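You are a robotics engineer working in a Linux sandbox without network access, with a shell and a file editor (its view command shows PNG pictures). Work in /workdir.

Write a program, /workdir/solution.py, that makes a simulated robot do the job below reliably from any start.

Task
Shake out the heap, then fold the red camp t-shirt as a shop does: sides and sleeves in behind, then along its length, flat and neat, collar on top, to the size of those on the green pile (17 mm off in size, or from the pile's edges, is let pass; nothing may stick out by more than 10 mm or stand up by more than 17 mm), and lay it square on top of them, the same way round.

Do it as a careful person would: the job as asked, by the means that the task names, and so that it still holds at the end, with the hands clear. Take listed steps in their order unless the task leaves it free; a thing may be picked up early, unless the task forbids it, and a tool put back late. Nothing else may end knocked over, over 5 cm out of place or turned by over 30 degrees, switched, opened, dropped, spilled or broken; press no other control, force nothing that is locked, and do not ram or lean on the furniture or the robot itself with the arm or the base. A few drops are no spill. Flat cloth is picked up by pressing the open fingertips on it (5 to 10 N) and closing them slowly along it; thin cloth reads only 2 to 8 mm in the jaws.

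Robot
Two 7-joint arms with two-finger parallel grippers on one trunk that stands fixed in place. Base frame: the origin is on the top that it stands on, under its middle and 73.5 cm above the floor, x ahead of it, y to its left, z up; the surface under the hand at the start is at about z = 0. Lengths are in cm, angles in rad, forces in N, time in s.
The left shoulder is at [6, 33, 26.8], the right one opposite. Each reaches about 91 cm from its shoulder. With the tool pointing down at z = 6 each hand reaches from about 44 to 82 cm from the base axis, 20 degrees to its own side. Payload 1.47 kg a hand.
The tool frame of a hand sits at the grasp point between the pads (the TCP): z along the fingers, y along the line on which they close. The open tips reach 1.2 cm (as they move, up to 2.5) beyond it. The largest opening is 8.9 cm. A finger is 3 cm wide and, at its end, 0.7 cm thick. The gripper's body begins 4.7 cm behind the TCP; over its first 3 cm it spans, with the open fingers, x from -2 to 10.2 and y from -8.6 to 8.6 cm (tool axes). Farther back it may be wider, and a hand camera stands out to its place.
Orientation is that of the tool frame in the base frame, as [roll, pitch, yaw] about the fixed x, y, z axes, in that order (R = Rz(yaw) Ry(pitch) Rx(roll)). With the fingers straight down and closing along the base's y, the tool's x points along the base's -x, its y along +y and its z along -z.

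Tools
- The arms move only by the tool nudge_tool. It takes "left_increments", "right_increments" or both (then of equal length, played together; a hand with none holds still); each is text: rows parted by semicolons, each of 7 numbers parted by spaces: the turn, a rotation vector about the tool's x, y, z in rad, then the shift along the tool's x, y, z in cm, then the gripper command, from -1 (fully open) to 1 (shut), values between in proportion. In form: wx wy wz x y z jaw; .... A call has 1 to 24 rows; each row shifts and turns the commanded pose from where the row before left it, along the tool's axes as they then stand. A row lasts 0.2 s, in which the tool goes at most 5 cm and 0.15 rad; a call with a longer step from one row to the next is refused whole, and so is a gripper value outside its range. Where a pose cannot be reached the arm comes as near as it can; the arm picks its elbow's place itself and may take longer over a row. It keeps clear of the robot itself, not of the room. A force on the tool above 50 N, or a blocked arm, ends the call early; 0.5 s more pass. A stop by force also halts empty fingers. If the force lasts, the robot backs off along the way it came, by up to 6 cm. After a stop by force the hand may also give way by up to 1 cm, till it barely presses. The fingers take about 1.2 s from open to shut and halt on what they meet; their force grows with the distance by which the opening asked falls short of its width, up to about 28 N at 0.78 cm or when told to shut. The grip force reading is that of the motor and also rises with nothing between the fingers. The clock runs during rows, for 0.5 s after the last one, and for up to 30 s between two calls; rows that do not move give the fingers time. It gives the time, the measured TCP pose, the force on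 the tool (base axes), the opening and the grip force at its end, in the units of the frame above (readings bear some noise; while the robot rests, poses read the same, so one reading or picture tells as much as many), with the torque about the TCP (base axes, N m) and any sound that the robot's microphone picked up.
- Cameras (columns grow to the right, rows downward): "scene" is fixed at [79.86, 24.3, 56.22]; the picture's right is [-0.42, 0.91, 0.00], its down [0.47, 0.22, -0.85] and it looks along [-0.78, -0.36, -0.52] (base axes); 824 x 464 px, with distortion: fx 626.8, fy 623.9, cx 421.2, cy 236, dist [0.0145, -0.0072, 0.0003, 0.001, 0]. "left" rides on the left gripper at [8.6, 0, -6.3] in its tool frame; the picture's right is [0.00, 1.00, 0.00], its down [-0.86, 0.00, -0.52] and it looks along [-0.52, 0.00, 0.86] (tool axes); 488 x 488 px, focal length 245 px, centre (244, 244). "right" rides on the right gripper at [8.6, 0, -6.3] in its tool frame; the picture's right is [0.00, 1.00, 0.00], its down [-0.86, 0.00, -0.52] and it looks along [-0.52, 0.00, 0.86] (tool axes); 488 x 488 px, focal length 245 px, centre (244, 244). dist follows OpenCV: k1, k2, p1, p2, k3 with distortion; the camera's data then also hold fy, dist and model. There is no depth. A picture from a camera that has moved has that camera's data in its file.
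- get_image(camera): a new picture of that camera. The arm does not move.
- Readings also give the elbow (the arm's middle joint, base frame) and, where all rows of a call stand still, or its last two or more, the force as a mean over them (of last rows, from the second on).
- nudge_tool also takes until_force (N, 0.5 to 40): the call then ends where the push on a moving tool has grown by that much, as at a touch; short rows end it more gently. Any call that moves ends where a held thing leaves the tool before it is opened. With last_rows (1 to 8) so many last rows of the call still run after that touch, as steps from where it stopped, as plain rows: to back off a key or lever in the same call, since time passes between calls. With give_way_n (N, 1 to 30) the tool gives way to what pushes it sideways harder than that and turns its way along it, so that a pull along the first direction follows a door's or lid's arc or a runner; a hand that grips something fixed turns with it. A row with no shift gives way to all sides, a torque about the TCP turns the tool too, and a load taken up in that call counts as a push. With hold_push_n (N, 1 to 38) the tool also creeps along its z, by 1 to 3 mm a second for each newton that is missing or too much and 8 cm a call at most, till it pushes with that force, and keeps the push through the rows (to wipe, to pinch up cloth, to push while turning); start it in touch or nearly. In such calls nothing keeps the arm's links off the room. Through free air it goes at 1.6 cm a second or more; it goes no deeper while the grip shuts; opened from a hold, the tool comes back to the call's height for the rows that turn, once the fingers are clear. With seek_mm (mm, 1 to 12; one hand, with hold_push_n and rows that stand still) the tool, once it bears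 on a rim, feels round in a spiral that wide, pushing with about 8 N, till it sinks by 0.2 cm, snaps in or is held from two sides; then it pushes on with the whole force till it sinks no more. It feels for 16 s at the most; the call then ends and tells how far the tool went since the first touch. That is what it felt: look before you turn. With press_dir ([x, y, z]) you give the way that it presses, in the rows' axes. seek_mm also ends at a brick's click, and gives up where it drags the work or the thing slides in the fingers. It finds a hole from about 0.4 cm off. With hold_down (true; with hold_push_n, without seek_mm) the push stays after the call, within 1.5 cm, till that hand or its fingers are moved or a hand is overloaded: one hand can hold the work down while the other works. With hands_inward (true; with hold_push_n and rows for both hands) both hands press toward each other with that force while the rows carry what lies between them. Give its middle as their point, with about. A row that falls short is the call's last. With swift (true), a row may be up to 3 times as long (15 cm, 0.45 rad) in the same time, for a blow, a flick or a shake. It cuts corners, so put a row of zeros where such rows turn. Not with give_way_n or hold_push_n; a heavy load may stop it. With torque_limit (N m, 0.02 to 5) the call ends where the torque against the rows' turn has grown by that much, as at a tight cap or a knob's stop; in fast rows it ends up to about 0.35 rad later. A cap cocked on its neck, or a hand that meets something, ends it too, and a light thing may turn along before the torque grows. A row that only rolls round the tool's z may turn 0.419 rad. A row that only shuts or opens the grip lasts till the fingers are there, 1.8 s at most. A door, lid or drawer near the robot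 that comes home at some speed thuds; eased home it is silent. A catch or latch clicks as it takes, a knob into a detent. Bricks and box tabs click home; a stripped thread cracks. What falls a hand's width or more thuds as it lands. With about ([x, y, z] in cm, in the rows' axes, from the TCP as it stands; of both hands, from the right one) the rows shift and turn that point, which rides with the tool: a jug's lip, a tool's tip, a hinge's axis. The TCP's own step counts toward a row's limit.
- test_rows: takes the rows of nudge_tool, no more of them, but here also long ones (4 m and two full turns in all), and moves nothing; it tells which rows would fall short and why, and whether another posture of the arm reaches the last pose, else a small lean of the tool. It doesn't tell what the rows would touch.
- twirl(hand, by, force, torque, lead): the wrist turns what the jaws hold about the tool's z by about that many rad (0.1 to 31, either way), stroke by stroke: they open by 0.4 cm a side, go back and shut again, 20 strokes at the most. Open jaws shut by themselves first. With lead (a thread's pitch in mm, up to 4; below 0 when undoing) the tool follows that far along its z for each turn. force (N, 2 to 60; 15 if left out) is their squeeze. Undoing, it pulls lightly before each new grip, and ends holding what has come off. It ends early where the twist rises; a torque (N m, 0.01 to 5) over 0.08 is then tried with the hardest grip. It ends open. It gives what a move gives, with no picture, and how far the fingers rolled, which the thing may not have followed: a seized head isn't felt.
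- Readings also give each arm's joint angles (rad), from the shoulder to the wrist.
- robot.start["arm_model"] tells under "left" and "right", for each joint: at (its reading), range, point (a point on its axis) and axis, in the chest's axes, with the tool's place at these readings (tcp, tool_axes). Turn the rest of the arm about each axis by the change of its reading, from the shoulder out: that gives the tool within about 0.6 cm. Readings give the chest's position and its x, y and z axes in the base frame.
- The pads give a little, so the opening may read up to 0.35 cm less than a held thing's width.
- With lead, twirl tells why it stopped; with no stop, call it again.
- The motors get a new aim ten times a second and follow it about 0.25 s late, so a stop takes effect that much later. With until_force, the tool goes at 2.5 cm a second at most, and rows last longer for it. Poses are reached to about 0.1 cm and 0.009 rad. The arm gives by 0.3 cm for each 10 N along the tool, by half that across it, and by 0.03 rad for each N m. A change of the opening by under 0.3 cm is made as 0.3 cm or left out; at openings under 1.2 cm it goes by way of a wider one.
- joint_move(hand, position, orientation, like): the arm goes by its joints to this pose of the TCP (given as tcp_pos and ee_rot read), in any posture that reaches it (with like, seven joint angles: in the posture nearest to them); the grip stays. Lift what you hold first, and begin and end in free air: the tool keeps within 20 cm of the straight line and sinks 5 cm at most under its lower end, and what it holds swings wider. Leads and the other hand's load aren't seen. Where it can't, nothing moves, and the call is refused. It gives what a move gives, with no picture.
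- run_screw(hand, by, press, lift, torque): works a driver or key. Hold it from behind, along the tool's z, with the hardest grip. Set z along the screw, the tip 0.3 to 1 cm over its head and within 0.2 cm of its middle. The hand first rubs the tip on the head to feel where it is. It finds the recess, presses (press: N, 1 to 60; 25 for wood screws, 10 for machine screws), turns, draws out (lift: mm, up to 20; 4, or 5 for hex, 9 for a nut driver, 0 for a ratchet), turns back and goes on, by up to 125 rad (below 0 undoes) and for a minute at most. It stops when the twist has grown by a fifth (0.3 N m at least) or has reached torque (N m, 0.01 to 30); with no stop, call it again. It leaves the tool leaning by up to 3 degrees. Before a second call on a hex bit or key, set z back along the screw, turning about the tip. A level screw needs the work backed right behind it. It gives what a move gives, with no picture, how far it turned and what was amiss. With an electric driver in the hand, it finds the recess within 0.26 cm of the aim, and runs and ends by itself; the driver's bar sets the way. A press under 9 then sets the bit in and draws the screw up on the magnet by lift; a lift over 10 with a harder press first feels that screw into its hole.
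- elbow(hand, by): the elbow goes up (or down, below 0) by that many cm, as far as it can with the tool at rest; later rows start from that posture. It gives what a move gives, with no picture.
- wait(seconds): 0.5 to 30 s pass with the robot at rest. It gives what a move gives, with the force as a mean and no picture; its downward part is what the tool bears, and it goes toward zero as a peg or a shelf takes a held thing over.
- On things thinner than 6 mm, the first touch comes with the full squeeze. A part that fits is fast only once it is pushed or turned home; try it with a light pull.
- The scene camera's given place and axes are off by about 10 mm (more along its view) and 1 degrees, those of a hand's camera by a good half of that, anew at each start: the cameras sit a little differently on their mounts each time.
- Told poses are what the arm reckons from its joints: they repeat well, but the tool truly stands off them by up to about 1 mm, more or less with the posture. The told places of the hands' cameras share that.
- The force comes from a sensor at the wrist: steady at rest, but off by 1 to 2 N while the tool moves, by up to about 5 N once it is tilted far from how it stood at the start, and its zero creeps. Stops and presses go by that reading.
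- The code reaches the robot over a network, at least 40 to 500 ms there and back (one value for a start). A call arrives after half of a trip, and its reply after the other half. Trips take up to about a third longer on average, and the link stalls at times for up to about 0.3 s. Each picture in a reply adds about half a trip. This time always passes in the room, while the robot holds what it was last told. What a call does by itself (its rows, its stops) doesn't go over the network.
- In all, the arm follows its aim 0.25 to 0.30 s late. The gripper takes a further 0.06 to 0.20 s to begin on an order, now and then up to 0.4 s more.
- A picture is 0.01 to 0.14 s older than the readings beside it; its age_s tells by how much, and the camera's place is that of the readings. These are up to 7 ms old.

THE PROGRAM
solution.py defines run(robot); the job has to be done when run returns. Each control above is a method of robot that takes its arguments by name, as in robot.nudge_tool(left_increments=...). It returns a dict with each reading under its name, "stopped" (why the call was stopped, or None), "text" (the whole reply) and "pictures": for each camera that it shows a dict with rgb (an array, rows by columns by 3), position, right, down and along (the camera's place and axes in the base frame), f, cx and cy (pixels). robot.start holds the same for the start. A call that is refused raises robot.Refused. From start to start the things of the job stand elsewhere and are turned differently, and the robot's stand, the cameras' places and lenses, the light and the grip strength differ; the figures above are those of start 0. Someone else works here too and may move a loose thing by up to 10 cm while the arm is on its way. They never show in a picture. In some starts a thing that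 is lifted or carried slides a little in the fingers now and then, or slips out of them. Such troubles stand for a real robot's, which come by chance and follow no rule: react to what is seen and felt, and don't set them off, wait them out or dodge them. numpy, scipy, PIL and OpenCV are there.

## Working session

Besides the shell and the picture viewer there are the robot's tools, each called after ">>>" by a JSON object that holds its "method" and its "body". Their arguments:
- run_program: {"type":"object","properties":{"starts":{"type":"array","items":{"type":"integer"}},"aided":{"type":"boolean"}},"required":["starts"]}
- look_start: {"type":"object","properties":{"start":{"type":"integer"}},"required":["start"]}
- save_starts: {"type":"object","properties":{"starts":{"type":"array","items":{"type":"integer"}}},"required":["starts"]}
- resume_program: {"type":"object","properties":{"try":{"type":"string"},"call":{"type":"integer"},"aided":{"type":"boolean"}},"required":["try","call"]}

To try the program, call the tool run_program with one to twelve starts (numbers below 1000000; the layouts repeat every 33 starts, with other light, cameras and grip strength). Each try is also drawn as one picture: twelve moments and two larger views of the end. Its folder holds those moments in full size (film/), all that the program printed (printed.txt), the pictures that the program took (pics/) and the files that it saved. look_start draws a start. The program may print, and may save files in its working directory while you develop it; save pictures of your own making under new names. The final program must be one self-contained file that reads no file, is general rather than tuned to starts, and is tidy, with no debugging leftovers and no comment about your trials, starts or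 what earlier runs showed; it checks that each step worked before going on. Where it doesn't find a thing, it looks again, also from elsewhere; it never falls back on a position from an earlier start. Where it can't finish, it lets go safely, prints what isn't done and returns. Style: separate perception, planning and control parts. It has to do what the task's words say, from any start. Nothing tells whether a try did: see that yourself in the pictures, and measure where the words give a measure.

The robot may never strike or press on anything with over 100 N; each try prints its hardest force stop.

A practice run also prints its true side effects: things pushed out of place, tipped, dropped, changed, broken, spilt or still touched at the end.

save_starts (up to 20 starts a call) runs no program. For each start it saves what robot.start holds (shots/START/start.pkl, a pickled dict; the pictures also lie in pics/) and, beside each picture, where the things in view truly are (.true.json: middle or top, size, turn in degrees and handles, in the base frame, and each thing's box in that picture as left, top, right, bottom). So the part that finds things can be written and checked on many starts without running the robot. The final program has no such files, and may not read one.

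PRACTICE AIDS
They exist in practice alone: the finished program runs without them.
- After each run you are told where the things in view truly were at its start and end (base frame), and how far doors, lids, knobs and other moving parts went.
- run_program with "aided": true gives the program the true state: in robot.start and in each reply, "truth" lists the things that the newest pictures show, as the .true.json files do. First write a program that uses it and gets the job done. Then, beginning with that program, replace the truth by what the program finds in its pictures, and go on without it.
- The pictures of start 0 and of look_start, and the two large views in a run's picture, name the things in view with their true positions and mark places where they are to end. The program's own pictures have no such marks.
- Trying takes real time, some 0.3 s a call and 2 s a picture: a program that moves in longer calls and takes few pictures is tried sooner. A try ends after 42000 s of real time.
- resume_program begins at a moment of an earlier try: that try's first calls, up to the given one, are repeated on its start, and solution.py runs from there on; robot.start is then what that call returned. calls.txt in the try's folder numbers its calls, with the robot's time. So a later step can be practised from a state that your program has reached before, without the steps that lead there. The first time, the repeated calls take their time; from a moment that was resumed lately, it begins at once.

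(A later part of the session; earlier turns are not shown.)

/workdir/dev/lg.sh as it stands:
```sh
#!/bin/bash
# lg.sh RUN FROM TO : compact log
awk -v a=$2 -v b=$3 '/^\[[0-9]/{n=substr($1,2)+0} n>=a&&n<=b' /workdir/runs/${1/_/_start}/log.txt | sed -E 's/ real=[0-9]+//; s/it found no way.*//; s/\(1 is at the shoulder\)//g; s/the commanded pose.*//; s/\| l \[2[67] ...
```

```bash
cd /workdir; W=200 dev/lg.sh 036_41 1 260 | cut -c1-190
```

```text
[1] travel/swing t=2.0 | l [37.5,11.2,35.0] F[0.1,-0.1,-0.1] g8.88 e56 j-0.3,-2.5 | r [28.7,-36.8,47.9] F[0.1,0.3,-0.1] g8.88 e52 j-0.3,-1.4 
[2] travel/swing t=4.1 | l [28.7,36.8,47.9] F[0.1,-0.1,-0.3] g8.88 e52 j-0.3,-1.4 | r [28.8,-36.8,47.9] F[0.3,0.4,-0.1] g8.88 e52 j-0.3,-1.4 
[3] look left survey/survey [[[36.8, -3.9, 0.1], [43.1, -4.9, 0.1], [50.1, -4.5, 0.2], [34.6, -9.6, 0.1]], [47.5, -8.3, 1.7], 0.2, 9.2]
[4] look right survey/survey [[[36.8, -3.9, 0.1], [43.1, -4.9, 0.1], [50.1, -4.5, 0.2], [34.6, -9.6, 0.1]], [47.5, -8.3, 1.7], 0.2, 9.2]
[5] travel/swing t=7.2 | l [35.1,20.0,49.8] F[0.0,0.1,-0.2] g8.88 e54 j0.2,0.3 | r [28.8,-36.8,47.9] F[0.1,0.2,-0.1] g8.88 e52 j-0.3,-1.4 
[6] travel/swing t=10.1 | l [35.1,20.0,49.8] F[0.0,0.2,-0.3] g8.88 e54 j0.2,0.3 | r [35.1,-20.0,49.8] F[-0.2,-0.1,0.2] g8.88 e54 j0.1,0.4 
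[7] look left survey/survey [[[36.8, -3.9, 0.1], [43.1, -4.9, 0.1], [50.1, -4.5, 0.2], [34.6, -9.6, 0.1]], [47.5, -8.3, 1.7], 0.2, 9.2]
[8] look right survey/survey [[[36.8, -3.9, 0.1], [43.1, -4.9, 0.1], [50.1, -4.5, 0.2], [34.6, -9.6, 0.1]], [47.5, -8.3, 1.7], 0.2, 9.2]
[9] travel/swing t=12.1 | l [28.1,38.0,51.9] F[0.2,-0.1,-0.2] g8.88 e51 j-0.0,-0.2 | r [35.1,-20.0,49.8] F[-0.4,-0.2,0.0] g8.88 e54 j0.1,0.4 
[10] travel/swing t=13.8 | l [28.1,38.0,51.9] F[0.1,-0.1,-0.4] g8.88 e51 j-0.0,-0.2 | r [28.1,-38.0,51.9] F[0.2,0.1,-0.2] g8.88 e51 j-0.0,-0.2 
[11] look left survey/survey [[[36.8, -3.9, 0.1], [43.1, -4.9, 0.1], [50.1, -4.5, 0.2], [34.6, -9.6, 0.1]], [47.5, -8.3, 1.7], 0.2, 9.2]
[12] look right survey/survey [[[36.8, -3.9, 0.1], [43.1, -4.9, 0.1], [50.1, -4.5, 0.2], [34.6, -9.6, 0.1]], [47.5, -8.3, 1.7], 0.2, 9.2]
[13] travel/swing t=17.4 | l [28.1,38.0,51.9] F[0.2,-0.1,-0.4] g8.88 e51 j-0.0,-0.2 | r [39.8,-15.2,37.9] F[-0.2,-0.2,0.1] g8.88 e56 j0.3,1.9 
[14] travel/swing t=20.7 | l [39.8,15.2,37.8] F[-0.1,0.1,-0.1] g8.88 e56 j0.3,1.9 | r [39.8,-15.2,37.9] F[0.1,-0.4,-0.1] g8.88 e56 j0.3,1.9 
[15] look left survey/survey [[[36.8, -3.9, 0.1], [43.1, -4.9, 0.1], [50.1, -4.5, 0.2], [34.6, -9.6, 0.1]], [47.5, -8.3, 1.7], 0.2, 9.2]
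[16] look right survey/survey [[[36.8, -3.9, 0.1], [43.1, -4.9, 0.1], [50.1, -4.5, 0.2], [34.6, -9.6, 0.1]], [47.5, -8.3, 1.7], 0.2, 9.2]
[17] travel/swing t=29.7 | l [39.8,15.2,37.8] F[0.0,0.1,0.0] g8.88 e56 j0.3,1.9 
[18] travel/swing t=33.0 | l [44.8,40.3,41.8] F[0.0,0.0,-0.1] g8.88 e56 j-0.0,-0.2 
[19] look left seek/look [[[36.8, -3.9, 0.1], [43.1, -4.9, 0.1], [50.1, -4.5, 0.2], [34.6, -9.6, 0.1]], [47.5, -8.3, 1.7], 0.2, 9.2]
[20] travel/swing t=35.8 
[21] travel/swing t=38.7 | r [35.0,-6.4,49.8] F[0.1,-0.3,0.2] g8.88 e56 j0.3,0.7 
[22] look right seek/look [[[36.8, -3.9, 0.1], [43.1, -4.9, 0.1], [50.1, -4.5, 0.2], [34.6, -9.6, 0.1]], [47.5, -8.3, 1.7], 0.2, 9.2]
[23] travel/swing t=43.0 | r [40.3,1.1,18.5] F[0.1,0.2,0.6] g8.88 e56 j0.2,-1.4 
[24] test take/can_reach
[25] take/take t=45.0 | r [40.3,1.1,3.8] F[-0.1,0.3,1.3] g3.97 e52 j0.2,-1.3 
[26] take/take t=54.0 | r [40.4,1.3,3.3] F[-0.9,0.0,7.0] g0.72 e52 j0.2,-1.3 
[27] trail/carry t=57.5 | r [40.3,3.2,57.9] F[0.0,0.0,-0.6] g0.61 e56 j0.3,-0.7 
[28] shake/carry t=60.6 | r [40.4,3.2,58.0] F[-0.3,0.0,-0.5] g0.61 e56 j0.3,-0.7 
[29] trail/carry t=66.1 | r [41.9,-32.0,4.5] F[-0.1,0.7,1.6] g0.61 e56 j-0.2,-1.6 
[30] test release/can_reach
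[31] release/release t=68.2 | r [41.8,-35.0,7.4] F[-0.1,-0.2,0.3] g2.0 e56 j-0.2,-1.6 
[32] look/travel t=69.5 | r [41.8,-34.9,18.6] F[0.2,0.0,0.1] g2.0 e56 j-0.2,-1.6 
[33] travel/swing t=73.1 | r [34.1,-8.0,49.9] F[-0.1,-0.3,0.4] g2.0 e56 j0.3,0.7 
[34] look right seek/look [[[45.4, -24.3, 1.7], [48.9, -26.8, 0.3], [41.0, -4.4, 1.5], [35.9, -4.7, 2.9]], [35.5, -7.2, 1.0], 0.26, 5.9]
[35] travel/swing t=74.7 | r [32.8,-20.5,49.9] F[0.1,-0.2,0.1] g2.0 e54 j0.1,0.4 
[36] look right seek/look [[[45.4, -24.3, 1.7], [48.9, -26.8, 0.3], [41.0, -4.4, 1.5], [35.9, -4.7, 2.9]], [35.5, -7.2, 1.0], 0.26, 5.9]
[37] travel/swing t=76.7 | r [41.2,-5.9,18.5] F[-0.6,0.0,0.0] g2.0 e56 j0.1,-0.2 
[38] test take/can_reach
[39] take/take t=78.7 | r [41.2,-6.1,3.7] F[0.0,0.1,0.5] g3.97 e54 j0.0,-0.2 
[40] take/take t=87.5 | r [41.4,-6.0,3.0] F[1.1,-0.9,6.8] g0.72 e54 j0.0,-0.2 
[41] trail/carry t=91.0 | r [40.6,3.2,58.0] F[-0.2,0.2,-0.5] g0.64 e56 j0.1,-0.8 
[42] shake/carry t=94.0 | r [40.5,3.2,58.0] F[0.0,0.1,-0.6] g0.64 e56 j0.2,-0.8 
[43] trail/carry t=99.5 | r [42.0,-32.3,4.7] F[0.2,0.9,1.8] g0.64 e56 j-0.3,-1.6 
[44] travel/swing t=102.6 | l [34.1,6.1,41.9] F[0.0,0.1,-0.3] g8.88 e56 j0.2,0.8 | r [42.0,-32.3,4.7] F[-0.1,0.4,1.7] g0.64 e56 j-0.3,-1.5 
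[45] look left take_far_tip/look [[[57.4, -6.0, 0.2], [49.1, -4.3, 2.6], [41.7, -30.9, 1.8], [40.1, -36.7, 1.2]], [37.8, -30.7, 1.1], 0.3, 5.1]
[46] travel/swing t=107.0 | l [55.3,-6.9,18.5] F[0.0,0.2,0.1] g8.88 e48 j0.0,-1.4 | r [42.0,-32.3,4.7] F[-0.1,0.4,1.9] g0.64 e56 j-0.3,-1.5 
[47] test take/can_reach
[48] take/take t=109.0 | l [55.2,-7.0,3.8] F[0.3,-0.2,0.7] g4.0 e44 j0.0,-1.4 | r [42.0,-32.3,4.7] F[-0.1,0.5,1.7] g0.64 e56 j-0.3,-1.5 
[49] take/take t=118.3 | l [55.3,-7.1,2.9] F[-1.3,1.0,7.1] g0.61 e44 j0.0,-1.4 | r [42.0,-32.3,4.7] F[-0.1,0.4,1.9] g0.64 e56 j-0.3,-1.5 
[50] take_far_tip/carry t=122.0 | l [48.1,10.2,43.1] F[0.0,-0.5,-0.6] g0.35 e56 j-0.0,-1.1 | r [48.0,-18.2,43.4] F[0.0,0.2,-0.3] g0.64 e56 j-0.1,-1.2 
[51] stretch/carry t=127.3 | l [48.0,18.6,43.1] F[0.1,-1.7,-0.7] g0.35 e56 j-0.1,-1.2 | r [48.0,-26.6,43.3] F[0.1,1.7,-0.1] g0.64 e57 j-0.2,-1.4 STOP stopped in row 24 (left hand): the force
[52] shake/carry t=129.6 | l [48.0,18.6,43.1] F[0.0,-1.9,-1.0] g0.35 e56 j-0.1,-1.2 | r [48.0,-26.6,43.4] F[-0.2,1.7,-0.1] g0.64 e57 j-0.2,-1.4 
[53] drape/carry t=134.2 | l [25.9,17.7,3.4] F[0.6,-0.3,1.1] g0.35 e56 j0.1,-1.0 | r [25.9,-25.6,3.5] F[0.8,0.9,1.0] g0.64 e55 j-0.1,-1.1 
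[54] test release/can_reach
[55] test release/can_reach
[56] release/release t=137.5 | l [21.7,17.7,6.3] F[0.1,0.1,-0.2] g1.95 e54 j0.1,-0.9 | r [21.9,-25.4,6.4] F[0.1,-0.1,0.5] g2.03 e49 j-0.6,-0.8 
[57] look/travel t=138.8 | l [21.6,17.7,18.5] F[0.2,-0.4,-0.1] g1.95 e48 j0.1,-0.9 | r [21.8,-25.4,18.5] F[-0.3,0.2,0.0] g2.03 e43 j-0.4,-0.7 
[58] travel/swing t=141.1 | r [21.8,-25.4,18.5] F[-0.2,0.0,0.1] g2.03 e43 j-0.4,-0.7 
[59] travel/swing t=144.5 | r [35.1,-4.0,49.9] F[-0.2,0.2,0.3] g2.03 e56 j0.2,0.8 
[60] look right seek/look [[[24.3, 18.8, 0.8], [40.3, -1.8, 0.2], [23.7, -25.4, 0.1], [54.0, 0.4, 0.4]], [40.8, -22.4, 0.2], 0.59, 3.6]
## Starting again: the shirt would come to lie on its back
[61] travel/swing t=147.0 
[62] travel/swing t=149.6 | r [35.1,-3.9,49.9] F[0.1,-0.3,0.3] g2.03 e56 j0.2,0.8 
[63] look right seek/look [[[24.3, 18.8, 0.8], [40.3, -1.8, 0.2], [23.7, -25.4, 0.1], [54.0, 0.4, 0.4]], [40.8, -22.4, 0.2], 0.59, 3.6]
[64] travel/swing t=152.8 | r [24.6,16.6,18.5] F[0.0,0.2,0.1] g2.03 e54 j0.0,-0.9 
[65] test take/can_reach
[66] take/take t=155.7 | r [24.6,16.8,3.7] F[-0.2,0.0,0.4] g3.97 e50 j0.0,-0.9 
[67] take/take t=164.8 | r [24.6,16.8,2.5] F[-0.9,-1.1,6.8] g0.56 e50 j0.0,-0.9 
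[68] trail/carry t=168.5 | r [40.4,3.2,58.0] F[0.0,0.0,-0.5] g0.51 e56 j-0.1,-0.8 
[69] shake/carry t=172.2 | r [40.4,3.3,57.9] F[-0.1,-0.3,-0.5] g0.51 e56 j-0.1,-0.8 
[70] trail/carry t=178.5 | r [41.9,-31.9,4.6] F[0.0,-0.1,0.3] g0.51 e56 j-0.6,-1.5 
[71] travel/swing t=181.6 | l [34.2,6.1,41.8] F[0.2,-0.1,-0.2] g1.95 e56 j0.2,0.8 | r [41.9,-31.9,4.6] F[-0.1,-0.2,0.4] g0.51 e56 j-0.6,-1.5 
[72] look left take_far_tip/look [[[42.1, -30.4, 3.2], [48.8, -12.8, 0.2], [43.0, 11.3, 0.4], [47.4, -9.4, 0.1]], [43.1, 0.0, 0.2], 0.37, 4.8]
[73] travel/swing t=185.6 | l [43.0,9.4,18.6] F[-0.3,0.0,-0.1] g1.95 e56 j-0.1,-1.0 | r [41.9,-31.9,4.6] F[0.1,-0.1,0.5] g0.51 e56 j-0.6,-1.5 
[74] test take/can_reach
[75] take/take t=187.5 | l [42.9,9.4,3.7] F[-0.1,0.1,0.0] g4.03 e54 j0.0,-1.1 | r [41.9,-31.9,4.6] F[-0.1,-0.2,0.3] g0.51 e56 j-0.6,-1.5 
[76] take/take t=196.8 | l [43.0,9.3,2.7] F[-1.7,0.7,7.8] g0.61 e54 j0.0,-1.0 | r [41.9,-31.9,4.6] F[-0.1,-0.1,0.2] g0.51 e56 j-0.6,-1.5 
[77] take_far_tip/carry t=200.3 | l [48.0,16.7,43.0] F[0.1,-0.3,-0.3] g0.4 e56 j-0.1,-1.2 | r [48.1,-24.9,43.5] F[0.0,0.5,-0.3] g0.51 e56 j-0.5,-1.3 
[78] stretch/carry t=202.3 | l [48.0,18.6,43.0] F[-0.1,-1.1,-0.5] g0.4 e56 j-0.1,-1.2 | r [48.1,-26.7,43.5] F[-0.2,1.1,0.0] g0.51 e56 j-0.5,-1.4 STOP stopped in row 7 (left hand): the force 
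[79] stretch/carry t=203.6 | l [48.1,19.4,43.0] F[-0.1,-2.4,-0.5] g0.4 e56 j-0.1,-1.3 | r [48.2,-27.5,43.5] F[0.0,2.5,-0.1] g0.51 e56 j-0.5,-1.4 
[80] shake/carry t=205.8 | l [48.0,19.4,43.2] F[-0.1,-2.2,-0.7] g0.4 e56 j-0.1,-1.3 | r [48.1,-27.5,43.4] F[-0.4,2.1,-0.5] g0.51 e57 j-0.4,-1.4 
[81] drape/carry t=210.5 | l [26.0,18.6,3.3] F[0.3,-0.6,0.1] g0.4 e56 j0.1,-1.0 | r [25.9,-26.6,3.5] F[0.6,0.5,2.2] g0.56 e55 j-0.4,-1.0 
[82] test release/can_reach
[83] test release/can_reach
[84] release/release t=213.8 | l [21.7,18.6,6.3] F[0.1,0.0,-0.2] g2.03 e53 j0.1,-0.9 | r [21.9,-26.4,6.6] F[-0.4,-0.3,0.1] g2.0 e49 j-0.6,-0.8 
[85] look/travel t=215.2 | l [21.7,18.5,18.4] F[0.1,0.0,-0.4] g2.03 e48 j0.1,-0.9 | r [21.9,-26.4,18.4] F[-0.2,-0.1,0.2] g2.0 e43 j-0.4,-0.8 
[86] travel/swing t=217.5 | r [21.9,-26.4,18.4] F[0.1,-0.1,0.1] g2.0 e43 j-0.4,-0.8 
[87] travel/swing t=220.3 | r [35.2,-4.0,49.9] F[-0.4,-0.4,-0.1] g2.0 e56 j0.2,0.8 
[88] look right seek/look [[[21.1, -31.5, 3.8], [42.6, -11.9, 1.5], [23.4, 17.9, 1.2], [52.3, -19.6, 0.3]], [45.0, 5.4, 0.2], 0.65, 3.9]
[89] look right seek/look [[[21.1, -31.5, 3.8], [42.6, -11.9, 1.5], [23.4, 17.9, 1.2], [52.3, -19.6, 0.3]], [45.0, 5.4, 0.2], 0.65, 3.9]
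[90] travel/swing t=224.8 | r [50.0,-19.2,18.5] F[-0.4,-0.3,0.1] g2.0 e56 j-0.1,-1.9 
[91] travel/swing t=226.4 | l [24.4,16.9,18.5] F[-0.1,0.5,-0.1] g2.03 e47 j0.6,-0.7 | r [50.0,-19.2,18.5] F[-0.4,-0.1,0.4] g2.0 e56 j-0.1,-1.9 
[92] test take/can_reach
[93] take/take t=228.7 | l [24.5,17.0,3.6] F[0.0,0.1,-0.1] g4.03 e55 j0.8,-0.7 | r [50.0,-19.2,3.7] F[-0.1,0.3,0.3] g4.0 e53 j0.0,-1.9 
[94] take/take t=237.1 | l [24.6,16.8,2.6] F[-1.2,1.7,12.4] g0.45 e56 j0.8,-0.7 | r [50.1,-19.1,2.7] F[-0.4,-0.8,7.1] g0.4 e53 j0.0,-1.9 
[95] take_sleeves/carry t=240.0 | l [48.3,18.0,43.1] F[-0.1,-0.4,-0.1] g0.4 e56 j0.4,-1.2 | r [48.0,-26.2,43.1] F[-0.1,0.2,-0.2] g0.4 e56 j-0.0,-1.4 
[96] stretch/carry t=242.3 | l [48.2,19.4,43.1] F[0.1,-1.3,-0.6] g0.4 e56 j0.4,-1.3 | r [48.1,-27.5,43.0] F[-0.2,1.3,-0.2] g0.4 e56 j-0.1,-1.4 
[97] shake/carry t=244.6 | l [48.2,19.4,43.2] F[0.1,-1.0,-0.7] g0.4 e56 j0.4,-1.3 | r [48.0,-27.5,43.1] F[-0.5,1.1,-0.3] g0.4 e56 j-0.1,-1.4 
[98] drape/carry t=249.2 | l [25.9,18.7,3.4] F[0.1,-0.2,-0.3] g0.4 e56 j0.6,-1.2 | r [25.8,-26.7,3.4] F[0.3,0.1,0.3] g0.4 e55 j0.0,-1.3 
[99] test release/can_reach
[100] test release/can_reach
[101] release/release t=252.0 | l [21.6,18.7,6.3] F[0.2,0.1,-0.3] g2.0 e52 j0.5,-1.2 | r [21.8,-26.6,6.3] F[0.0,0.2,0.3] g2.03 e49 j-0.6,-0.8 
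[102] look/travel t=253.3 | l [21.6,18.8,18.5] F[0.0,-0.4,-0.4] g2.0 e46 j0.4,-1.2 | r [21.8,-26.6,18.5] F[0.2,0.0,0.2] g2.03 e43 j-0.4,-0.8 
[103] travel/swing t=255.8 | l [21.7,18.8,18.5] F[0.1,-0.2,-0.3] g2.0 e46 j0.4,-1.2 
[104] travel/swing t=258.5 | l [44.9,40.2,41.8] F[0.3,0.0,-0.3] g2.0 e56 j-0.0,-0.2 
[105] look left seek/look [[[56.8, -19.7, 0.2], [54.2, 12.0, 0.6], [22.3, 18.9, 0.3], [24.3, -28.2, 1.1]], [33.2, -3.1, 0.6], 0.73, 2.5]
[106] travel/swing t=261.4 
[107] travel/swing t=264.4 | r [35.1,-4.1,49.9] F[-0.2,0.1,0.2] g2.03 e57 j0.2,0.8 
[108] look right seek/look [[[56.8, -19.7, 0.2], [54.2, 12.0, 0.6], [22.3, 18.9, 0.3], [24.3, -28.2, 1.1]], [33.2, -3.1, 0.6], 0.73, 2.5]
[109] travel/swing t=268.1 | r [55.3,-17.5,18.5] F[-0.1,-0.1,0.4] g2.03 e55 j-0.0,-1.3 
[110] travel/swing t=270.3 | l [53.2,9.9,18.5] F[0.1,-0.2,0.0] g2.0 e54 j0.0,-1.0 | r [55.3,-17.5,18.5] F[0.2,0.1,0.3] g2.03 e55 j-0.0,-1.3 
[111] test take/can_reach
[112] take/take t=273.1 | l [53.1,9.9,3.1] F[0.1,0.2,-0.2] g4.45 e50 j0.0,-1.0 | r [55.3,-17.3,3.2] F[-0.2,0.0,0.2] g4.48 e51 j-0.0,-1.3 
[113] take/take t=276.2 | l [51.3,9.7,2.7] F[1.3,0.9,7.1] g0.32 e51 j0.0,-1.0 | r [53.4,-17.5,2.7] F[1.5,-0.2,6.1] g0.35 e52 j0.0,-1.3 
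[114] take_hem/carry t=279.4 | l [42.9,11.5,51.0] F[-0.1,-0.3,-0.5] g0.32 e56 j0.1,-1.0 | r [43.2,-15.5,51.1] F[0.0,0.0,0.2] g0.35 e56 j0.1,-1.1 
[115] stretch/carry t=280.6 | l [42.9,12.4,51.1] F[0.0,-1.2,-0.3] g0.32 e56 j0.1,-1.1 | r [43.2,-16.3,51.1] F[0.0,1.3,-0.1] g0.35 e56 j0.1,-1.2 
[116] shake/carry t=282.9 | l [42.9,12.4,51.1] F[-0.1,-1.2,-0.7] g0.32 e56 j0.1,-1.1 | r [43.2,-16.3,51.2] F[-0.2,1.3,-0.3] g0.35 e56 j0.1,-1.2 
[117] drape/carry t=286.2 | l [50.5,12.1,30.4] F[0.2,-0.2,-0.5] g0.32 e56 j0.1,-1.1 | r [50.6,-15.9,30.5] F[-0.1,0.4,0.0] g0.35 e56 j0.1,-1.2 
[118] drape/carry t=289.3 | l [20.9,11.4,3.3] F[1.0,0.6,2.2] g0.32 e56 j0.3,-0.7 | r [21.1,-15.2,3.3] F[0.9,-0.1,1.3] g0.35 e56 j0.3,-0.9 
[119] test release/can_reach
[120] test release/can_reach
[121] release/release t=291.8 | l [16.7,11.4,6.3] F[0.1,0.0,0.0] g2.0 e55 j0.4,-0.7 | r [16.9,-15.3,6.3] F[-0.4,0.0,0.0] g1.95 e52 j0.3,-0.7 
[122] look/travel t=293.0 | l [16.8,11.4,18.5] F[0.0,-0.2,0.1] g2.0 e50 j0.3,-0.7 | r [17.0,-15.3,18.5] F[0.1,0.2,0.0] g1.95 e46 j0.2,-0.7 
[123] travel/swing t=295.4 | r [17.0,-15.3,18.5] F[-0.1,-0.1,0.0] g1.95 e46 j0.2,-0.7 
[124] travel/swing t=298.1 | r [34.1,-2.0,50.0] F[-0.3,-0.4,0.3] g1.95 e56 j0.2,0.9 
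[125] look right seek/look [[[18.2, -17.7, 1.6], [18.0, 13.0, 1.6], [47.6, 20.8, 0.7], [52.4, -22.7, 1.1]], [59.8, 0.0, 0.2], 0.94, 3.5]
## laid out: 1.00 sleeves 0.68, length 1.028
[126] look right seek/look [[[18.2, -17.7, 1.6], [18.0, 13.0, 1.6], [47.6, 20.8, 0.7], [52.4, -22.7, 1.1]], [59.8, 0.0, 0.2], 0.94, 3.5]
[127] travel/swing t=300.6 | r [50.1,-22.1,18.5] F[0.0,0.4,0.1] g1.95 e56 j-0.1,0.2 
[128] travel/swing t=303.3 | l [46.5,19.3,18.5] F[0.1,0.1,-0.3] g2.0 e56 j0.0,0.4 | r [50.1,-22.1,18.5] F[-0.1,0.1,0.0] g1.95 e56 j-0.1,0.2 
[129] test take/can_reach
[130] take/take t=306.1 | l [46.6,19.1,3.1] F[0.0,0.0,0.2] g3.71 e54 j0.0,0.4 | r [50.0,-22.1,3.1] F[0.2,-0.2,0.4] g3.68 e53 j0.0,0.2 
[131] take/take t=309.2 | l [46.9,17.5,2.8] F[-0.6,2.1,7.6] g0.32 e54 j0.0,0.4 | r [50.2,-20.5,2.7] F[-0.7,-2.1,8.0] g0.32 e53 j0.0,0.3 
[132] pull_sleeves/carry t=310.0 | l [46.6,17.5,3.9] F[0.0,0.1,-0.3] g0.32 e54 j0.0,0.4 | r [49.9,-20.4,3.8] F[-0.4,-0.2,0.0] g0.32 e53 j0.0,0.3 
[133] stretch/carry t=313.5 | l [48.5,21.5,3.4] F[-0.2,-0.8,-0.2] g0.32 e54 j0.0,0.3 | r [48.8,-22.9,3.5] F[-0.3,0.7,0.3] g0.32 e54 j0.0,0.2 STOP stopped in row 12 (right hand): the force on
[134] test release/can_reach
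[135] test release/can_reach
[136] release/release t=315.9 | l [48.3,25.5,6.4] F[0.1,-0.2,-0.3] g2.0 e55 j-0.0,0.2 | r [48.9,-27.0,6.5] F[-0.2,0.4,0.4] g2.0 e55 j-0.0,0.1 
[137] look/travel t=317.4 | l [48.2,25.5,18.5] F[0.0,-0.1,-0.3] g2.0 e56 j-0.0,0.2 | r [48.9,-26.9,18.6] F[-0.4,0.1,0.0] g2.0 e56 j-0.0,0.1 
[138] travel/swing t=319.1 | r [48.9,-26.9,18.6] F[-0.1,0.2,0.2] g2.0 e56 j-0.0,0.1 
[139] travel/swing t=320.8 | r [34.1,-1.9,49.9] F[-0.2,0.0,-0.3] g2.0 e56 j0.2,0.9 
[140] look right seek/look [[[18.9, -15.5, 1.7], [20.5, 15.2, 1.6], [50.6, 22.7, 0.8], [51.1, -24.3, 0.5]], [59.8, -0.7, 0.2], 0.96, 1.9]
## laid out: 1.00 sleeves 0.97, length 0.987
[141] look right seek/look [[[18.9, -15.5, 1.7], [20.5, 15.2, 1.6], [50.6, 22.7, 0.8], [51.1, -24.3, 0.5]], [59.8, -0.7, 0.2], 0.96, 1.9]
[142] travel/swing t=323.1 | r [48.5,-24.1,18.5] F[-0.1,0.2,0.1] g2.0 e56 j-0.1,0.2 
[143] travel/swing t=326.2 | l [21.0,-15.1,18.5] F[0.0,0.2,-0.1] g2.0 e55 j-0.0,1.3 | r [48.5,-24.1,18.6] F[-0.2,0.1,0.4] g2.0 e56 j-0.1,0.2 
[144] test take/can_reach
[145] take/take t=328.2 | l [21.1,-15.0,3.1] F[-0.1,0.2,-0.1] g3.33 e51 j-0.0,1.3 | r [48.5,-24.0,3.1] F[-0.3,0.0,0.4] g3.68 e54 j-0.1,0.2 
[146] take/take t=331.3 | l [21.1,-13.8,2.8] F[-0.4,-1.7,5.6] g0.51 e52 j-0.0,1.2 | r [48.8,-22.4,2.7] F[0.0,-0.9,5.6] g0.29 e54 j-0.1,0.2 
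[147] fold_side/carry t=335.1 | l [21.2,-4.1,3.5] F[0.1,-0.1,0.9] g0.24 e55 j0.4,-0.7 | r [48.8,3.5,4.0] F[-0.1,-0.4,0.6] g0.29 e46 j0.0,0.9 
[148] test release/can_reach
[149] test release/can_reach
[150] release/release t=337.5 | l [21.3,-0.8,6.4] F[0.2,-0.1,-0.3] g2.03 e56 j0.4,-0.4 | r [48.9,6.7,7.0] F[-0.1,-0.3,0.5] g2.0 e46 j0.0,0.9 
[151] look/travel t=339.6 | l [21.2,-0.8,18.2] F[0.1,0.0,-0.2] g2.03 e54 j0.4,0.4 | r [48.9,6.7,18.3] F[0.0,-0.1,0.8] g2.0 e48 j0.0,0.9 
[152] travel/swing t=341.9 | r [48.9,6.7,18.3] F[0.1,-0.1,0.5] g2.0 e48 j0.0,0.9 
[153] travel/swing t=344.4 | r [34.2,-2.0,49.9] F[0.1,-0.3,0.0] g2.0 e57 j0.2,0.9 
[154] look right seek/look [[[18.9, -3.1, 0.5], [20.5, 15.3, 1.5], [50.6, 22.6, 0.7], [50.3, 4.2, 2.3]], [59.9, -0.6, 0.2], 0.75, 2.4]
## the first side: 0.5 cm off
[155] travel/swing t=346.5 | r [22.4,15.7,18.5] F[0.1,-0.1,0.6] g2.0 e55 j0.0,1.2 
[156] travel/swing t=349.1 | l [50.9,23.6,18.5] F[0.1,0.1,-0.3] g2.03 e56 j0.0,0.2 | r [22.4,15.7,18.5] F[0.1,0.1,0.6] g2.0 e55 j0.0,1.2 
[157] test take/can_reach
[158] take/take t=351.9 | l [51.0,23.3,3.1] F[0.2,0.3,0.0] g3.65 e53 j0.0,0.2 | r [22.4,15.6,3.1] F[0.0,0.1,0.3] g3.23 e51 j0.0,1.3 
[159] take/take t=354.9 | l [51.3,21.7,2.8] F[-0.1,2.1,7.9] g0.4 e53 j0.0,0.3 | r [22.5,14.4,2.8] F[-0.3,1.8,5.6] g0.48 e51 j0.0,1.3 
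[160] fold_side/carry t=358.6 | l [51.1,-3.0,3.7] F[0.0,0.0,0.6] g0.45 e45 j0.1,0.9 | r [22.4,3.7,3.4] F[0.0,0.2,0.2] g0.24 e55 j0.5,-0.7 
[161] test release/can_reach
[162] test release/can_reach
[163] release/release t=360.8 | l [51.1,-6.2,6.8] F[0.1,0.0,-0.3] g2.0 e44 j0.1,0.9 | r [22.5,0.5,6.4] F[-0.1,0.0,-0.1] g2.0 e56 j0.5,-0.4 
[164] look/travel t=362.1 | l [51.1,-6.0,18.4] F[0.2,0.0,-0.5] g2.0 e47 j0.1,0.9 | r [22.4,0.5,18.2] F[-0.1,0.7,0.5] g2.0 e54 j0.5,0.3 
[165] travel/swing t=364.6 | r [22.4,0.5,18.2] F[-0.1,0.4,-0.3] g2.0 e54 j0.5,0.3 
[166] travel/swing t=366.9 | r [34.2,-2.0,49.9] F[-0.4,-0.5,0.3] g2.0 e56 j0.2,0.9 
[167] look right seek/look [[[18.8, -3.2, 0.5], [20.8, 3.8, 0.6], [51.7, -3.1, 1.4], [50.2, 3.1, 1.7]], [60.0, -0.6, 0.2], 0.53, 2.7]
## the width: 0.2 cm off
[168] look right seek/look [[[18.8, -3.2, 0.5], [20.8, 3.8, 0.6], [51.7, -3.1, 1.4], [50.2, 3.1, 1.7]], [60.0, -0.6, 0.2], 0.53, 2.7]
## the width: 0.2 cm off
[169] travel/swing t=370.4 | r [57.6,-7.6,18.6] F[-0.1,-0.5,0.2] g2.0 e52 j0.0,2.0 
[170] travel/swing t=373.7 | l [58.3,7.0,18.5] F[0.1,0.2,-0.2] g2.0 e51 j0.0,2.0 | r [57.6,-7.6,18.6] F[0.0,-0.5,0.3] g2.0 e52 j0.0,2.0 
[171] test take/can_reach
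[172] take/take t=375.8 | l [58.2,7.3,3.7] F[0.2,0.0,-0.2] g4.51 e48 j0.0,2.0 | r [57.6,-7.6,3.7] F[0.1,-0.3,0.4] g4.56 e48 j-0.0,2.0 
[173] take/take t=378.9 | l [56.4,7.2,2.9] F[1.2,-0.2,7.2] g0.48 e48 j0.0,2.0 | r [55.8,-7.5,3.0] F[1.8,0.3,6.6] g0.61 e49 j-0.0,2.1 
[174] fold_length/carry t=382.9 | l [44.2,7.4,21.1] F[0.5,-0.3,-0.5] g0.45 e57 j0.0,2.3 | r [43.8,-7.4,21.0] F[0.4,0.2,-0.3] g0.32 e57 j0.0,2.3 
[175] fold_length/carry t=386.6 | l [20.3,7.7,4.0] F[-0.1,-0.3,1.0] g0.45 e56 j1.0,3.1 | r [20.3,-7.1,3.8] F[0.1,-0.6,1.6] g0.32 e55 j1.1,3.0 
[176] test release/can_reach l (row 2: the arm would meet the robot's body; short by 3.9 cm and 0.0 rad; another posture of the arm reaches t
[177] test release/can_reach l (row 2: the arm would meet the robot's body; short by 2.3 cm and 0.0 rad; another posture of the arm reaches t
[178] test release/can_reach l (row 2: the arm would meet the robot's body; short by 1.1 cm and 0.0 rad; another posture of the arm reaches t
[179] test release/can_reach r (row 2: the arm would meet the robot's body; short by 4.3 cm and 0.0 rad; another posture of the arm reaches t
[180] test release/can_reach r (row 2: the arm would meet the robot's body; short by 2.8 cm and 0.0 rad; another posture of the arm reaches t
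[181] test release/can_reach r (row 2: the arm would meet the robot's body; short by 0.9 cm and 0.0 rad; another posture of the arm reaches t
[182] release/release t=390.2 | l [20.3,7.7,6.9] F[0.2,0.2,-0.4] g2.03 e55 j0.8,2.9 | r [20.3,-7.2,6.8] F[-0.1,-0.3,0.1] g2.0 e54 j0.9,2.8 
[183] travel/raise_elbows t=391.3 | l [20.2,7.7,6.9] F[0.3,0.1,-0.5] g2.03 e55 j0.7,3.0 | r [20.3,-7.2,6.8] F[0.0,-0.2,0.0] g2.0 e54 j0.9,2.8 
[184] travel/raise_elbows t=392.4 | l [20.2,7.7,6.9] F[0.2,0.2,-0.6] g2.03 e55 j0.7,3.0 | r [20.3,-7.2,6.8] F[0.1,-0.3,0.4] g2.0 e55 j0.8,2.9 
[185] look/travel t=393.6 | l [20.3,7.8,18.3] F[0.2,0.2,-0.3] g2.03 e51 j0.5,2.7 | r [20.3,-7.2,18.3] F[0.0,-0.3,0.3] g2.0 e51 j0.6,2.7 
[186] travel/swing t=397.5 | l [20.3,7.8,18.3] F[0.1,0.2,-0.4] g2.03 e51 j0.5,2.7 
[187] travel/swing t=401.6 | l [44.9,40.3,41.9] F[0.2,0.1,-0.3] g2.03 e56 j-0.0,-0.2 
[188] look left seek/look [[[24.4, -3.4, 0.4], [26.8, 4.0, 0.6], [24.0, 2.9, 1.2], [25.1, -2.8, 0.3]], [17.0, 0.2, 0.2], 0.3, 3.9]
[189] travel/swing t=403.5 
[190] travel/swing t=406.2 | r [22.2,0.2,34.2] F[0.0,-0.3,0.3] g2.0 e55 j0.2,1.2 
[191] look right seek/look [[[24.4, -3.4, 0.4], [26.8, 4.0, 0.6], [24.0, 2.9, 1.2], [25.1, -2.8, 0.3]], [17.0, 0.2, 0.2], 0.3, 3.9]
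## an edge: 0.3 cm off
## the size: 0.2 cm off
[192] travel/swing t=408.4 | r [24.6,-8.8,18.3] F[-0.5,0.2,-0.1] g2.0 e51 j0.3,0.3 
[193] travel/swing t=410.4 | l [24.8,9.1,18.4] F[0.1,0.2,-0.2] g2.03 e51 j0.3,0.3 | r [24.6,-8.8,18.3] F[-0.2,0.5,-0.3] g2.0 e51 j0.3,0.3 
[194] test take/can_reach
[195] take/take t=412.4 | l [24.7,9.1,3.7] F[0.0,0.0,-0.2] g4.61 e56 j0.3,-0.3 | r [24.4,-8.7,3.8] F[0.4,-0.2,0.4] g4.61 e56 j0.3,-0.3 
[196] take/take t=416.2 | l [24.7,6.7,3.0] F[-0.3,0.6,3.5] g0.88 e56 j0.3,-0.4 | r [24.5,-6.4,3.0] F[-0.6,-1.6,4.0] g0.64 e56 j0.4,-0.4 
[197] stack/carry t=419.1 | l [37.6,6.6,28.2] F[0.1,0.1,-0.4] g0.88 e56 j0.2,0.3 | r [37.5,-6.6,28.3] F[0.2,0.1,-0.3] g0.51 e56 j0.2,0.3 
[198] test first_reachable/can_reach
[199] stack/carry t=423.4 | l [63.8,43.9,24.5] F[0.4,0.2,-0.3] g0.83 e48 j-0.2,-0.7 | r [59.9,30.6,24.1] F[-0.3,0.3,0.1] g0.51 e40 j0.2,1.0 
[200] stack/carry t=426.7 | l [48.4,48.1,8.7] F[0.2,0.4,0.6] g0.83 e53 j-0.3,-1.0 | r [44.8,35.3,8.7] F[0.6,-0.1,1.6] g0.51 e37 j0.1,1.3 
[201] test release/can_reach
[202] test release/can_reach
[203] release/release t=429.4 | l [49.6,52.9,13.7] F[0.0,0.2,-0.5] g2.0 e52 j-0.3,-1.0 | r [43.5,30.5,13.6] F[-0.1,0.1,-0.5] g1.95 e44 j0.1,1.2 
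[204] look/travel t=430.5 | l [49.6,53.0,18.2] F[0.0,0.0,-0.3] g2.0 e53 j-0.3,-1.0 | r [43.5,30.5,18.3] F[-0.2,0.0,-0.6] g1.95 e45 j0.1,1.3 
[205] travel/swing t=433.0 | l [49.7,52.9,18.3] F[0.2,0.2,-0.1] g2.0 e53 j-0.3,-1.0 
[206] travel/swing t=434.8 | l [44.6,40.6,39.2] F[0.3,0.3,-0.6] g2.0 e55 j0.0,-0.2 
[207] look left seek/look [[[46.2, 38.4, 5.4], [49.5, 46.8, 5.9], [47.5, 46.1, 6.3], [46.5, 39.8, 5.7]], [40.0, 45.8, 4.0], 0.31, 9.1]
[208] travel/swing t=436.3 | l [48.0,35.1,18.6] F[0.2,0.1,-0.5] g2.0 e56 j0.1,-0.3 
[209] test pat/can_reach
[210] flatten/pat t=437.6 | l [47.9,35.1,10.0] F[0.2,0.0,0.0] g3.01 e56 j0.1,-0.3 
[211] flatten/pat t=439.5 | l [48.0,35.1,8.6] F[-0.2,-0.1,3.9] g3.01 e56 j0.1,-0.3 STOP stopped in row 6 (left hand): the force on the tool changed by as much as was asked; 
[212] flatten/pat t=440.8 | l [47.7,35.0,12.4] F[0.3,0.2,-0.5] g3.01 e56 j0.1,-0.3 
[213] test pat/can_reach
[214] flatten/pat t=442.3 | l [49.7,41.1,10.1] F[0.1,0.0,-0.2] g3.01 e55 j0.0,-0.4 
[215] flatten/pat t=444.2 | l [49.6,41.1,8.5] F[0.1,-0.3,3.0] g3.01 e55 j0.0,-0.5 STOP stopped in row 6 (left hand): the force on the tool changed by as much as was asked; 
[216] flatten/pat t=445.3 | l [49.5,41.1,12.5] F[0.1,0.1,-0.3] g3.01 e56 j0.0,-0.5 
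[217] test pat/can_reach
[218] flatten/pat t=446.9 | l [51.3,47.2,10.0] F[0.0,0.1,-0.1] g3.01 e54 j-0.0,-0.6 
[219] flatten/pat t=448.8 | l [51.4,47.3,8.6] F[0.1,0.0,3.0] g3.01 e54 j-0.0,-0.6 STOP stopped in row 6 (left hand): the force on the tool changed by as much as was asked; 
[220] flatten/pat t=449.9 | l [51.1,47.1,12.4] F[0.0,0.1,-0.3] g3.01 e55 j-0.0,-0.6 
[221] test pat/can_reach
[222] flatten/pat t=451.2 | l [46.1,48.7,10.0] F[0.3,0.1,-0.2] g3.01 e56 j-0.1,-0.7 
[223] flatten/pat t=453.2 | l [46.3,48.7,8.3] F[-0.4,0.0,3.3] g3.04 e55 j-0.1,-0.7 STOP stopped in row 6 (left hand): the force on the tool changed by as much as was asked; 
[224] flatten/pat t=454.3 | l [46.0,48.6,12.5] F[0.1,0.4,-0.4] g3.01 e56 j-0.1,-0.6 
[225] test pat/can_reach
[226] flatten/pat t=456.0 | l [44.5,42.5,10.0] F[0.0,0.4,-0.1] g3.01 e56 j-0.0,-0.5 
[227] flatten/pat t=458.0 | l [44.5,42.6,8.1] F[-0.1,-0.2,3.1] g3.01 e56 j-0.0,-0.5 STOP stopped in row 6 (left hand): the force on the tool changed by as much as was asked; 
[228] flatten/pat t=459.1 | l [44.4,42.5,12.6] F[0.2,0.1,-0.1] g3.01 e56 j-0.0,-0.5 
[229] test pat/can_reach
[230] flatten/pat t=460.7 | l [42.8,36.5,10.0] F[-0.1,0.0,-0.1] g3.01 e56 j0.1,-0.4 
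[231] flatten/pat t=462.7 | l [42.9,36.5,8.0] F[-1.3,0.1,3.2] g3.01 e56 j0.1,-0.4 STOP stopped in row 6 (left hand): the force on the tool changed by as much as was asked; 
[232] flatten/pat t=463.8 | l [42.7,36.4,12.5] F[0.1,0.3,-0.5] g3.01 e57 j0.1,-0.4 
[233] test pat/can_reach
[234] flatten/pat t=465.7 | l [53.3,33.7,10.0] F[0.2,0.2,0.0] g3.01 e55 j0.1,-0.3 
[235] flatten/pat t=467.8 | l [53.3,33.7,8.5] F[-0.8,0.2,3.5] g3.01 e54 j0.1,-0.3 STOP stopped in row 6 (left hand): the force on the tool changed by as much as was asked; 
[236] flatten/pat t=468.9 | l [53.1,33.6,12.4] F[0.0,0.1,-0.4] g3.01 e55 j0.1,-0.3 
[237] test pat/can_reach
[238] flatten/pat t=470.4 | l [54.9,39.7,10.1] F[0.3,0.2,0.0] g3.01 e54 j0.0,-0.4 
[239] flatten/pat t=472.3 | l [55.0,39.7,8.3] F[-1.4,0.2,3.0] g3.04 e53 j0.0,-0.4 STOP stopped in row 6 (left hand): the force on the tool changed by as much as was asked; 
[240] flatten/pat t=473.4 | l [54.8,39.7,12.5] F[0.3,0.4,-0.2] g3.01 e54 j0.0,-0.4 
[241] test pat/can_reach
[242] flatten/pat t=475.0 | l [56.6,45.7,10.0] F[0.1,0.1,-0.1] g3.01 e53 j-0.0,-0.5 
[243] flatten/pat t=477.0 | l [56.7,45.8,8.5] F[-0.4,0.1,2.5] g3.01 e52 j-0.0,-0.5 STOP stopped in row 6 (left hand): the force on the tool changed by as much as was asked; 
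[244] flatten/pat t=478.0 | l [56.4,45.7,12.4] F[0.2,0.2,-0.2] g3.01 e53 j-0.0,-0.5 
[245] test pat/can_reach
[246] flatten/pat t=479.5 | l [61.8,44.3,9.9] F[0.1,0.1,0.1] g3.01 e50 j0.0,-0.5 
[247] flatten/pat t=481.6 | l [62.0,44.3,8.5] F[0.3,-0.2,3.3] g3.01 e50 j0.0,-0.5 STOP stopped in row 6 (left hand): the force on the tool changed by as much as was asked; 
[248] flatten/pat t=482.6 | l [61.7,44.2,12.4] F[-0.1,0.1,-0.3] g3.01 e51 j0.0,-0.5 
[249] test pat/can_reach
[250] flatten/pat t=484.4 | l [60.2,38.3,10.1] F[0.0,0.3,-0.2] g3.01 e52 j0.0,-0.4 
[251] flatten/pat t=486.5 | l [60.3,38.3,8.1] F[-0.2,0.3,2.6] g3.01 e51 j0.0,-0.4 STOP stopped in row 6 (left hand): the force on the tool changed by as much as was asked; 
[252] flatten/pat t=487.6 | l [60.1,38.2,12.5] F[0.0,0.2,0.0] g3.01 e52 j0.0,-0.4 
[253] test pat/can_reach
[254] flatten/pat t=489.3 | l [58.6,32.1,10.0] F[-0.1,0.2,-0.1] g3.01 e53 j0.1,-0.2 
[255] flatten/pat t=491.3 | l [58.6,32.1,8.5] F[-0.3,-0.4,3.3] g3.01 e52 j0.1,-0.2 STOP stopped in row 6 (left hand): the force on the tool changed by as much as was asked; 
[256] flatten/pat t=492.3 | l [58.4,32.2,12.4] F[0.1,0.1,-0.3] g3.01 e53 j0.1,-0.2 
[257] look/travel t=493.4 | l [58.4,32.2,18.5] F[0.0,0.0,-0.4] g3.01 e54 j0.1,-0.2 
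[258] travel/swing t=495.0 | l [44.5,40.6,39.4] F[1.0,0.3,0.1] g3.01 e55 j-0.0,-0.2 
[259] look left seek/look [[[46.0, 38.1, 5.4], [49.3, 46.6, 5.8], [47.6, 46.0, 6.1], [46.2, 39.3, 5.5]], [40.0, 45.5, 3.3], 0.32, 8.2]
## an edge: 0.3 cm off
## the size: 0.5 cm off
## the place: 1.9 cm off
## Starting again: the place is 1.9 cm off
[260] travel/swing t=496.7 
```

```bash
cd /workdir; cat dev/sites.py; cat dev/cost.py; python3 dev/sites.py 12 4 18 25 31 21 30 20 2 14 15 17
```

```text
import sys,time; sys.path.insert(0,'/workdir/dev')
from sh import *
exec("".join(open(f'/workdir/src/{n}.py').read() for n in ('d0_pose','d1_sites')))
L=pickle.load(open('/workdir/dev/layouts.pkl','rb')); ims=[]
for n in map(int,sys.argv[1:]):
    l=L[n]; T=np.unpackbits(l['table']).reshape(MAP_SHAPE)>0; B=Box(l["pile"][0],-l["pile"][1],*l["pile"][2:]); t=time.time(); R=Room(T,B); a,f=R.airing_site(),R.folding_site()
    print(n,a.centre,round(math.degrees(heading(a.ahead))),f.centre,round(math.degrees(heading(f.ahead))),round(time.time()-t,1))
    im=np.zeros(MAP_SHAPE+(3,),np.uint8); im[T]=(90,140,180); im[R.to_pile<0]=(60,160,60); im[R.to_robot<0]=255
    for F,pts,c in ((a,mirrored([[26,-1],[18,31]]),(255,0,0)),(f,OUTLINE-[0,2],(0,0,255))):
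        cv2.polylines(im,[to_cell(np.array([F.at(*p) for p in pts])).round().astype(np.int32)],True,c,3)
    cv2.putText(im,str(n),(600,430),0,1.8,(0,255,255),3); ims.append(im)
mont(ims,4,470,'/workdir/dev/m.png')
import sys; sys.path.insert(0,'/workdir/dev')
from sh import *
exec("".join(open(f'/workdir/src/{n}.py').read() for n in ('d0_pose','d1_sites')))
L=pickle.load(open('/workdir/dev/layouts.pkl','rb')); l=L[int(sys.argv[1])]
T=np.unpackbits(l['table']).reshape(MAP_SHAPE)>0; R=Room(T,Box(l["pile"][0],-l["pile"][1],*l["pile"][2:])); bs=best_site; best_site=lambda n:n
needs=R.folding_site() if sys.argv[2]=='f' else R.airing_site()
def nm(f):
    for k,v in dict(edge=R.to_edge,pile=R.to_pile,robot=R.to_robot,L=R.to_shoulder[LEFT],R=R.to_shoulder[RIGHT]).items():
        if f is v: return k
        if f[0,0]==-v[0,0]: return '-'+k
b=bs(needs)
for x,y,t in [(*b.centre,np.degrees(heading(b.ahead)))]+[tuple(map(float,a.split(','))) for a in sys.argv[3:]]:
    F=Frame(np.array([x,y]),direction(rad(t))); out=[]; tot=15*rad(t)**2
    for f,least,w,p in needs:
        v=sample(f,np.array([F.at(*q) for q in p])); c=w*max(least-v.min(),0)**2; tot+=c
        if c>0.7: out.append(f"{nm(f)}>{least} {np.round(p[np.argmin(v)]).tolist()}={v.min():.1f}:{c:.0f}")
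    print(x,y,round(t),f"{tot:.0f}",*out,sep=' | ')
12 [ 15. -32.] 0 [ 21. -24.] 4 0.7
4 [13.  6.] -28 [23.  9.] -40 0.7
18 [ 14. -29.] 0 [18. -7.] 0 0.7
25 [ 15. -29.] 0 [ 22. -11.] 0 0.7
31 [14. -7.] 24 [20. -1.] -48 0.7
21 [ 16. -28.] 0 [18. -2.] -8 0.7
30 [ 17. -27.] 0 [16.  0.] -16 0.7
20 [ 17. -27.] 0 [17. -2.] -4 0.7
2 [ 17. -21.] 8 [14.  0.] 0 0.7
14 [ 23. -23.] 0 [ 27. -12.] 0 0.7
15 [ 29. -33.] 8 [ 26. -22.] 12 0.7
17 [ 27. -12.] 0 [ 26. -13.] 0 0.7
```

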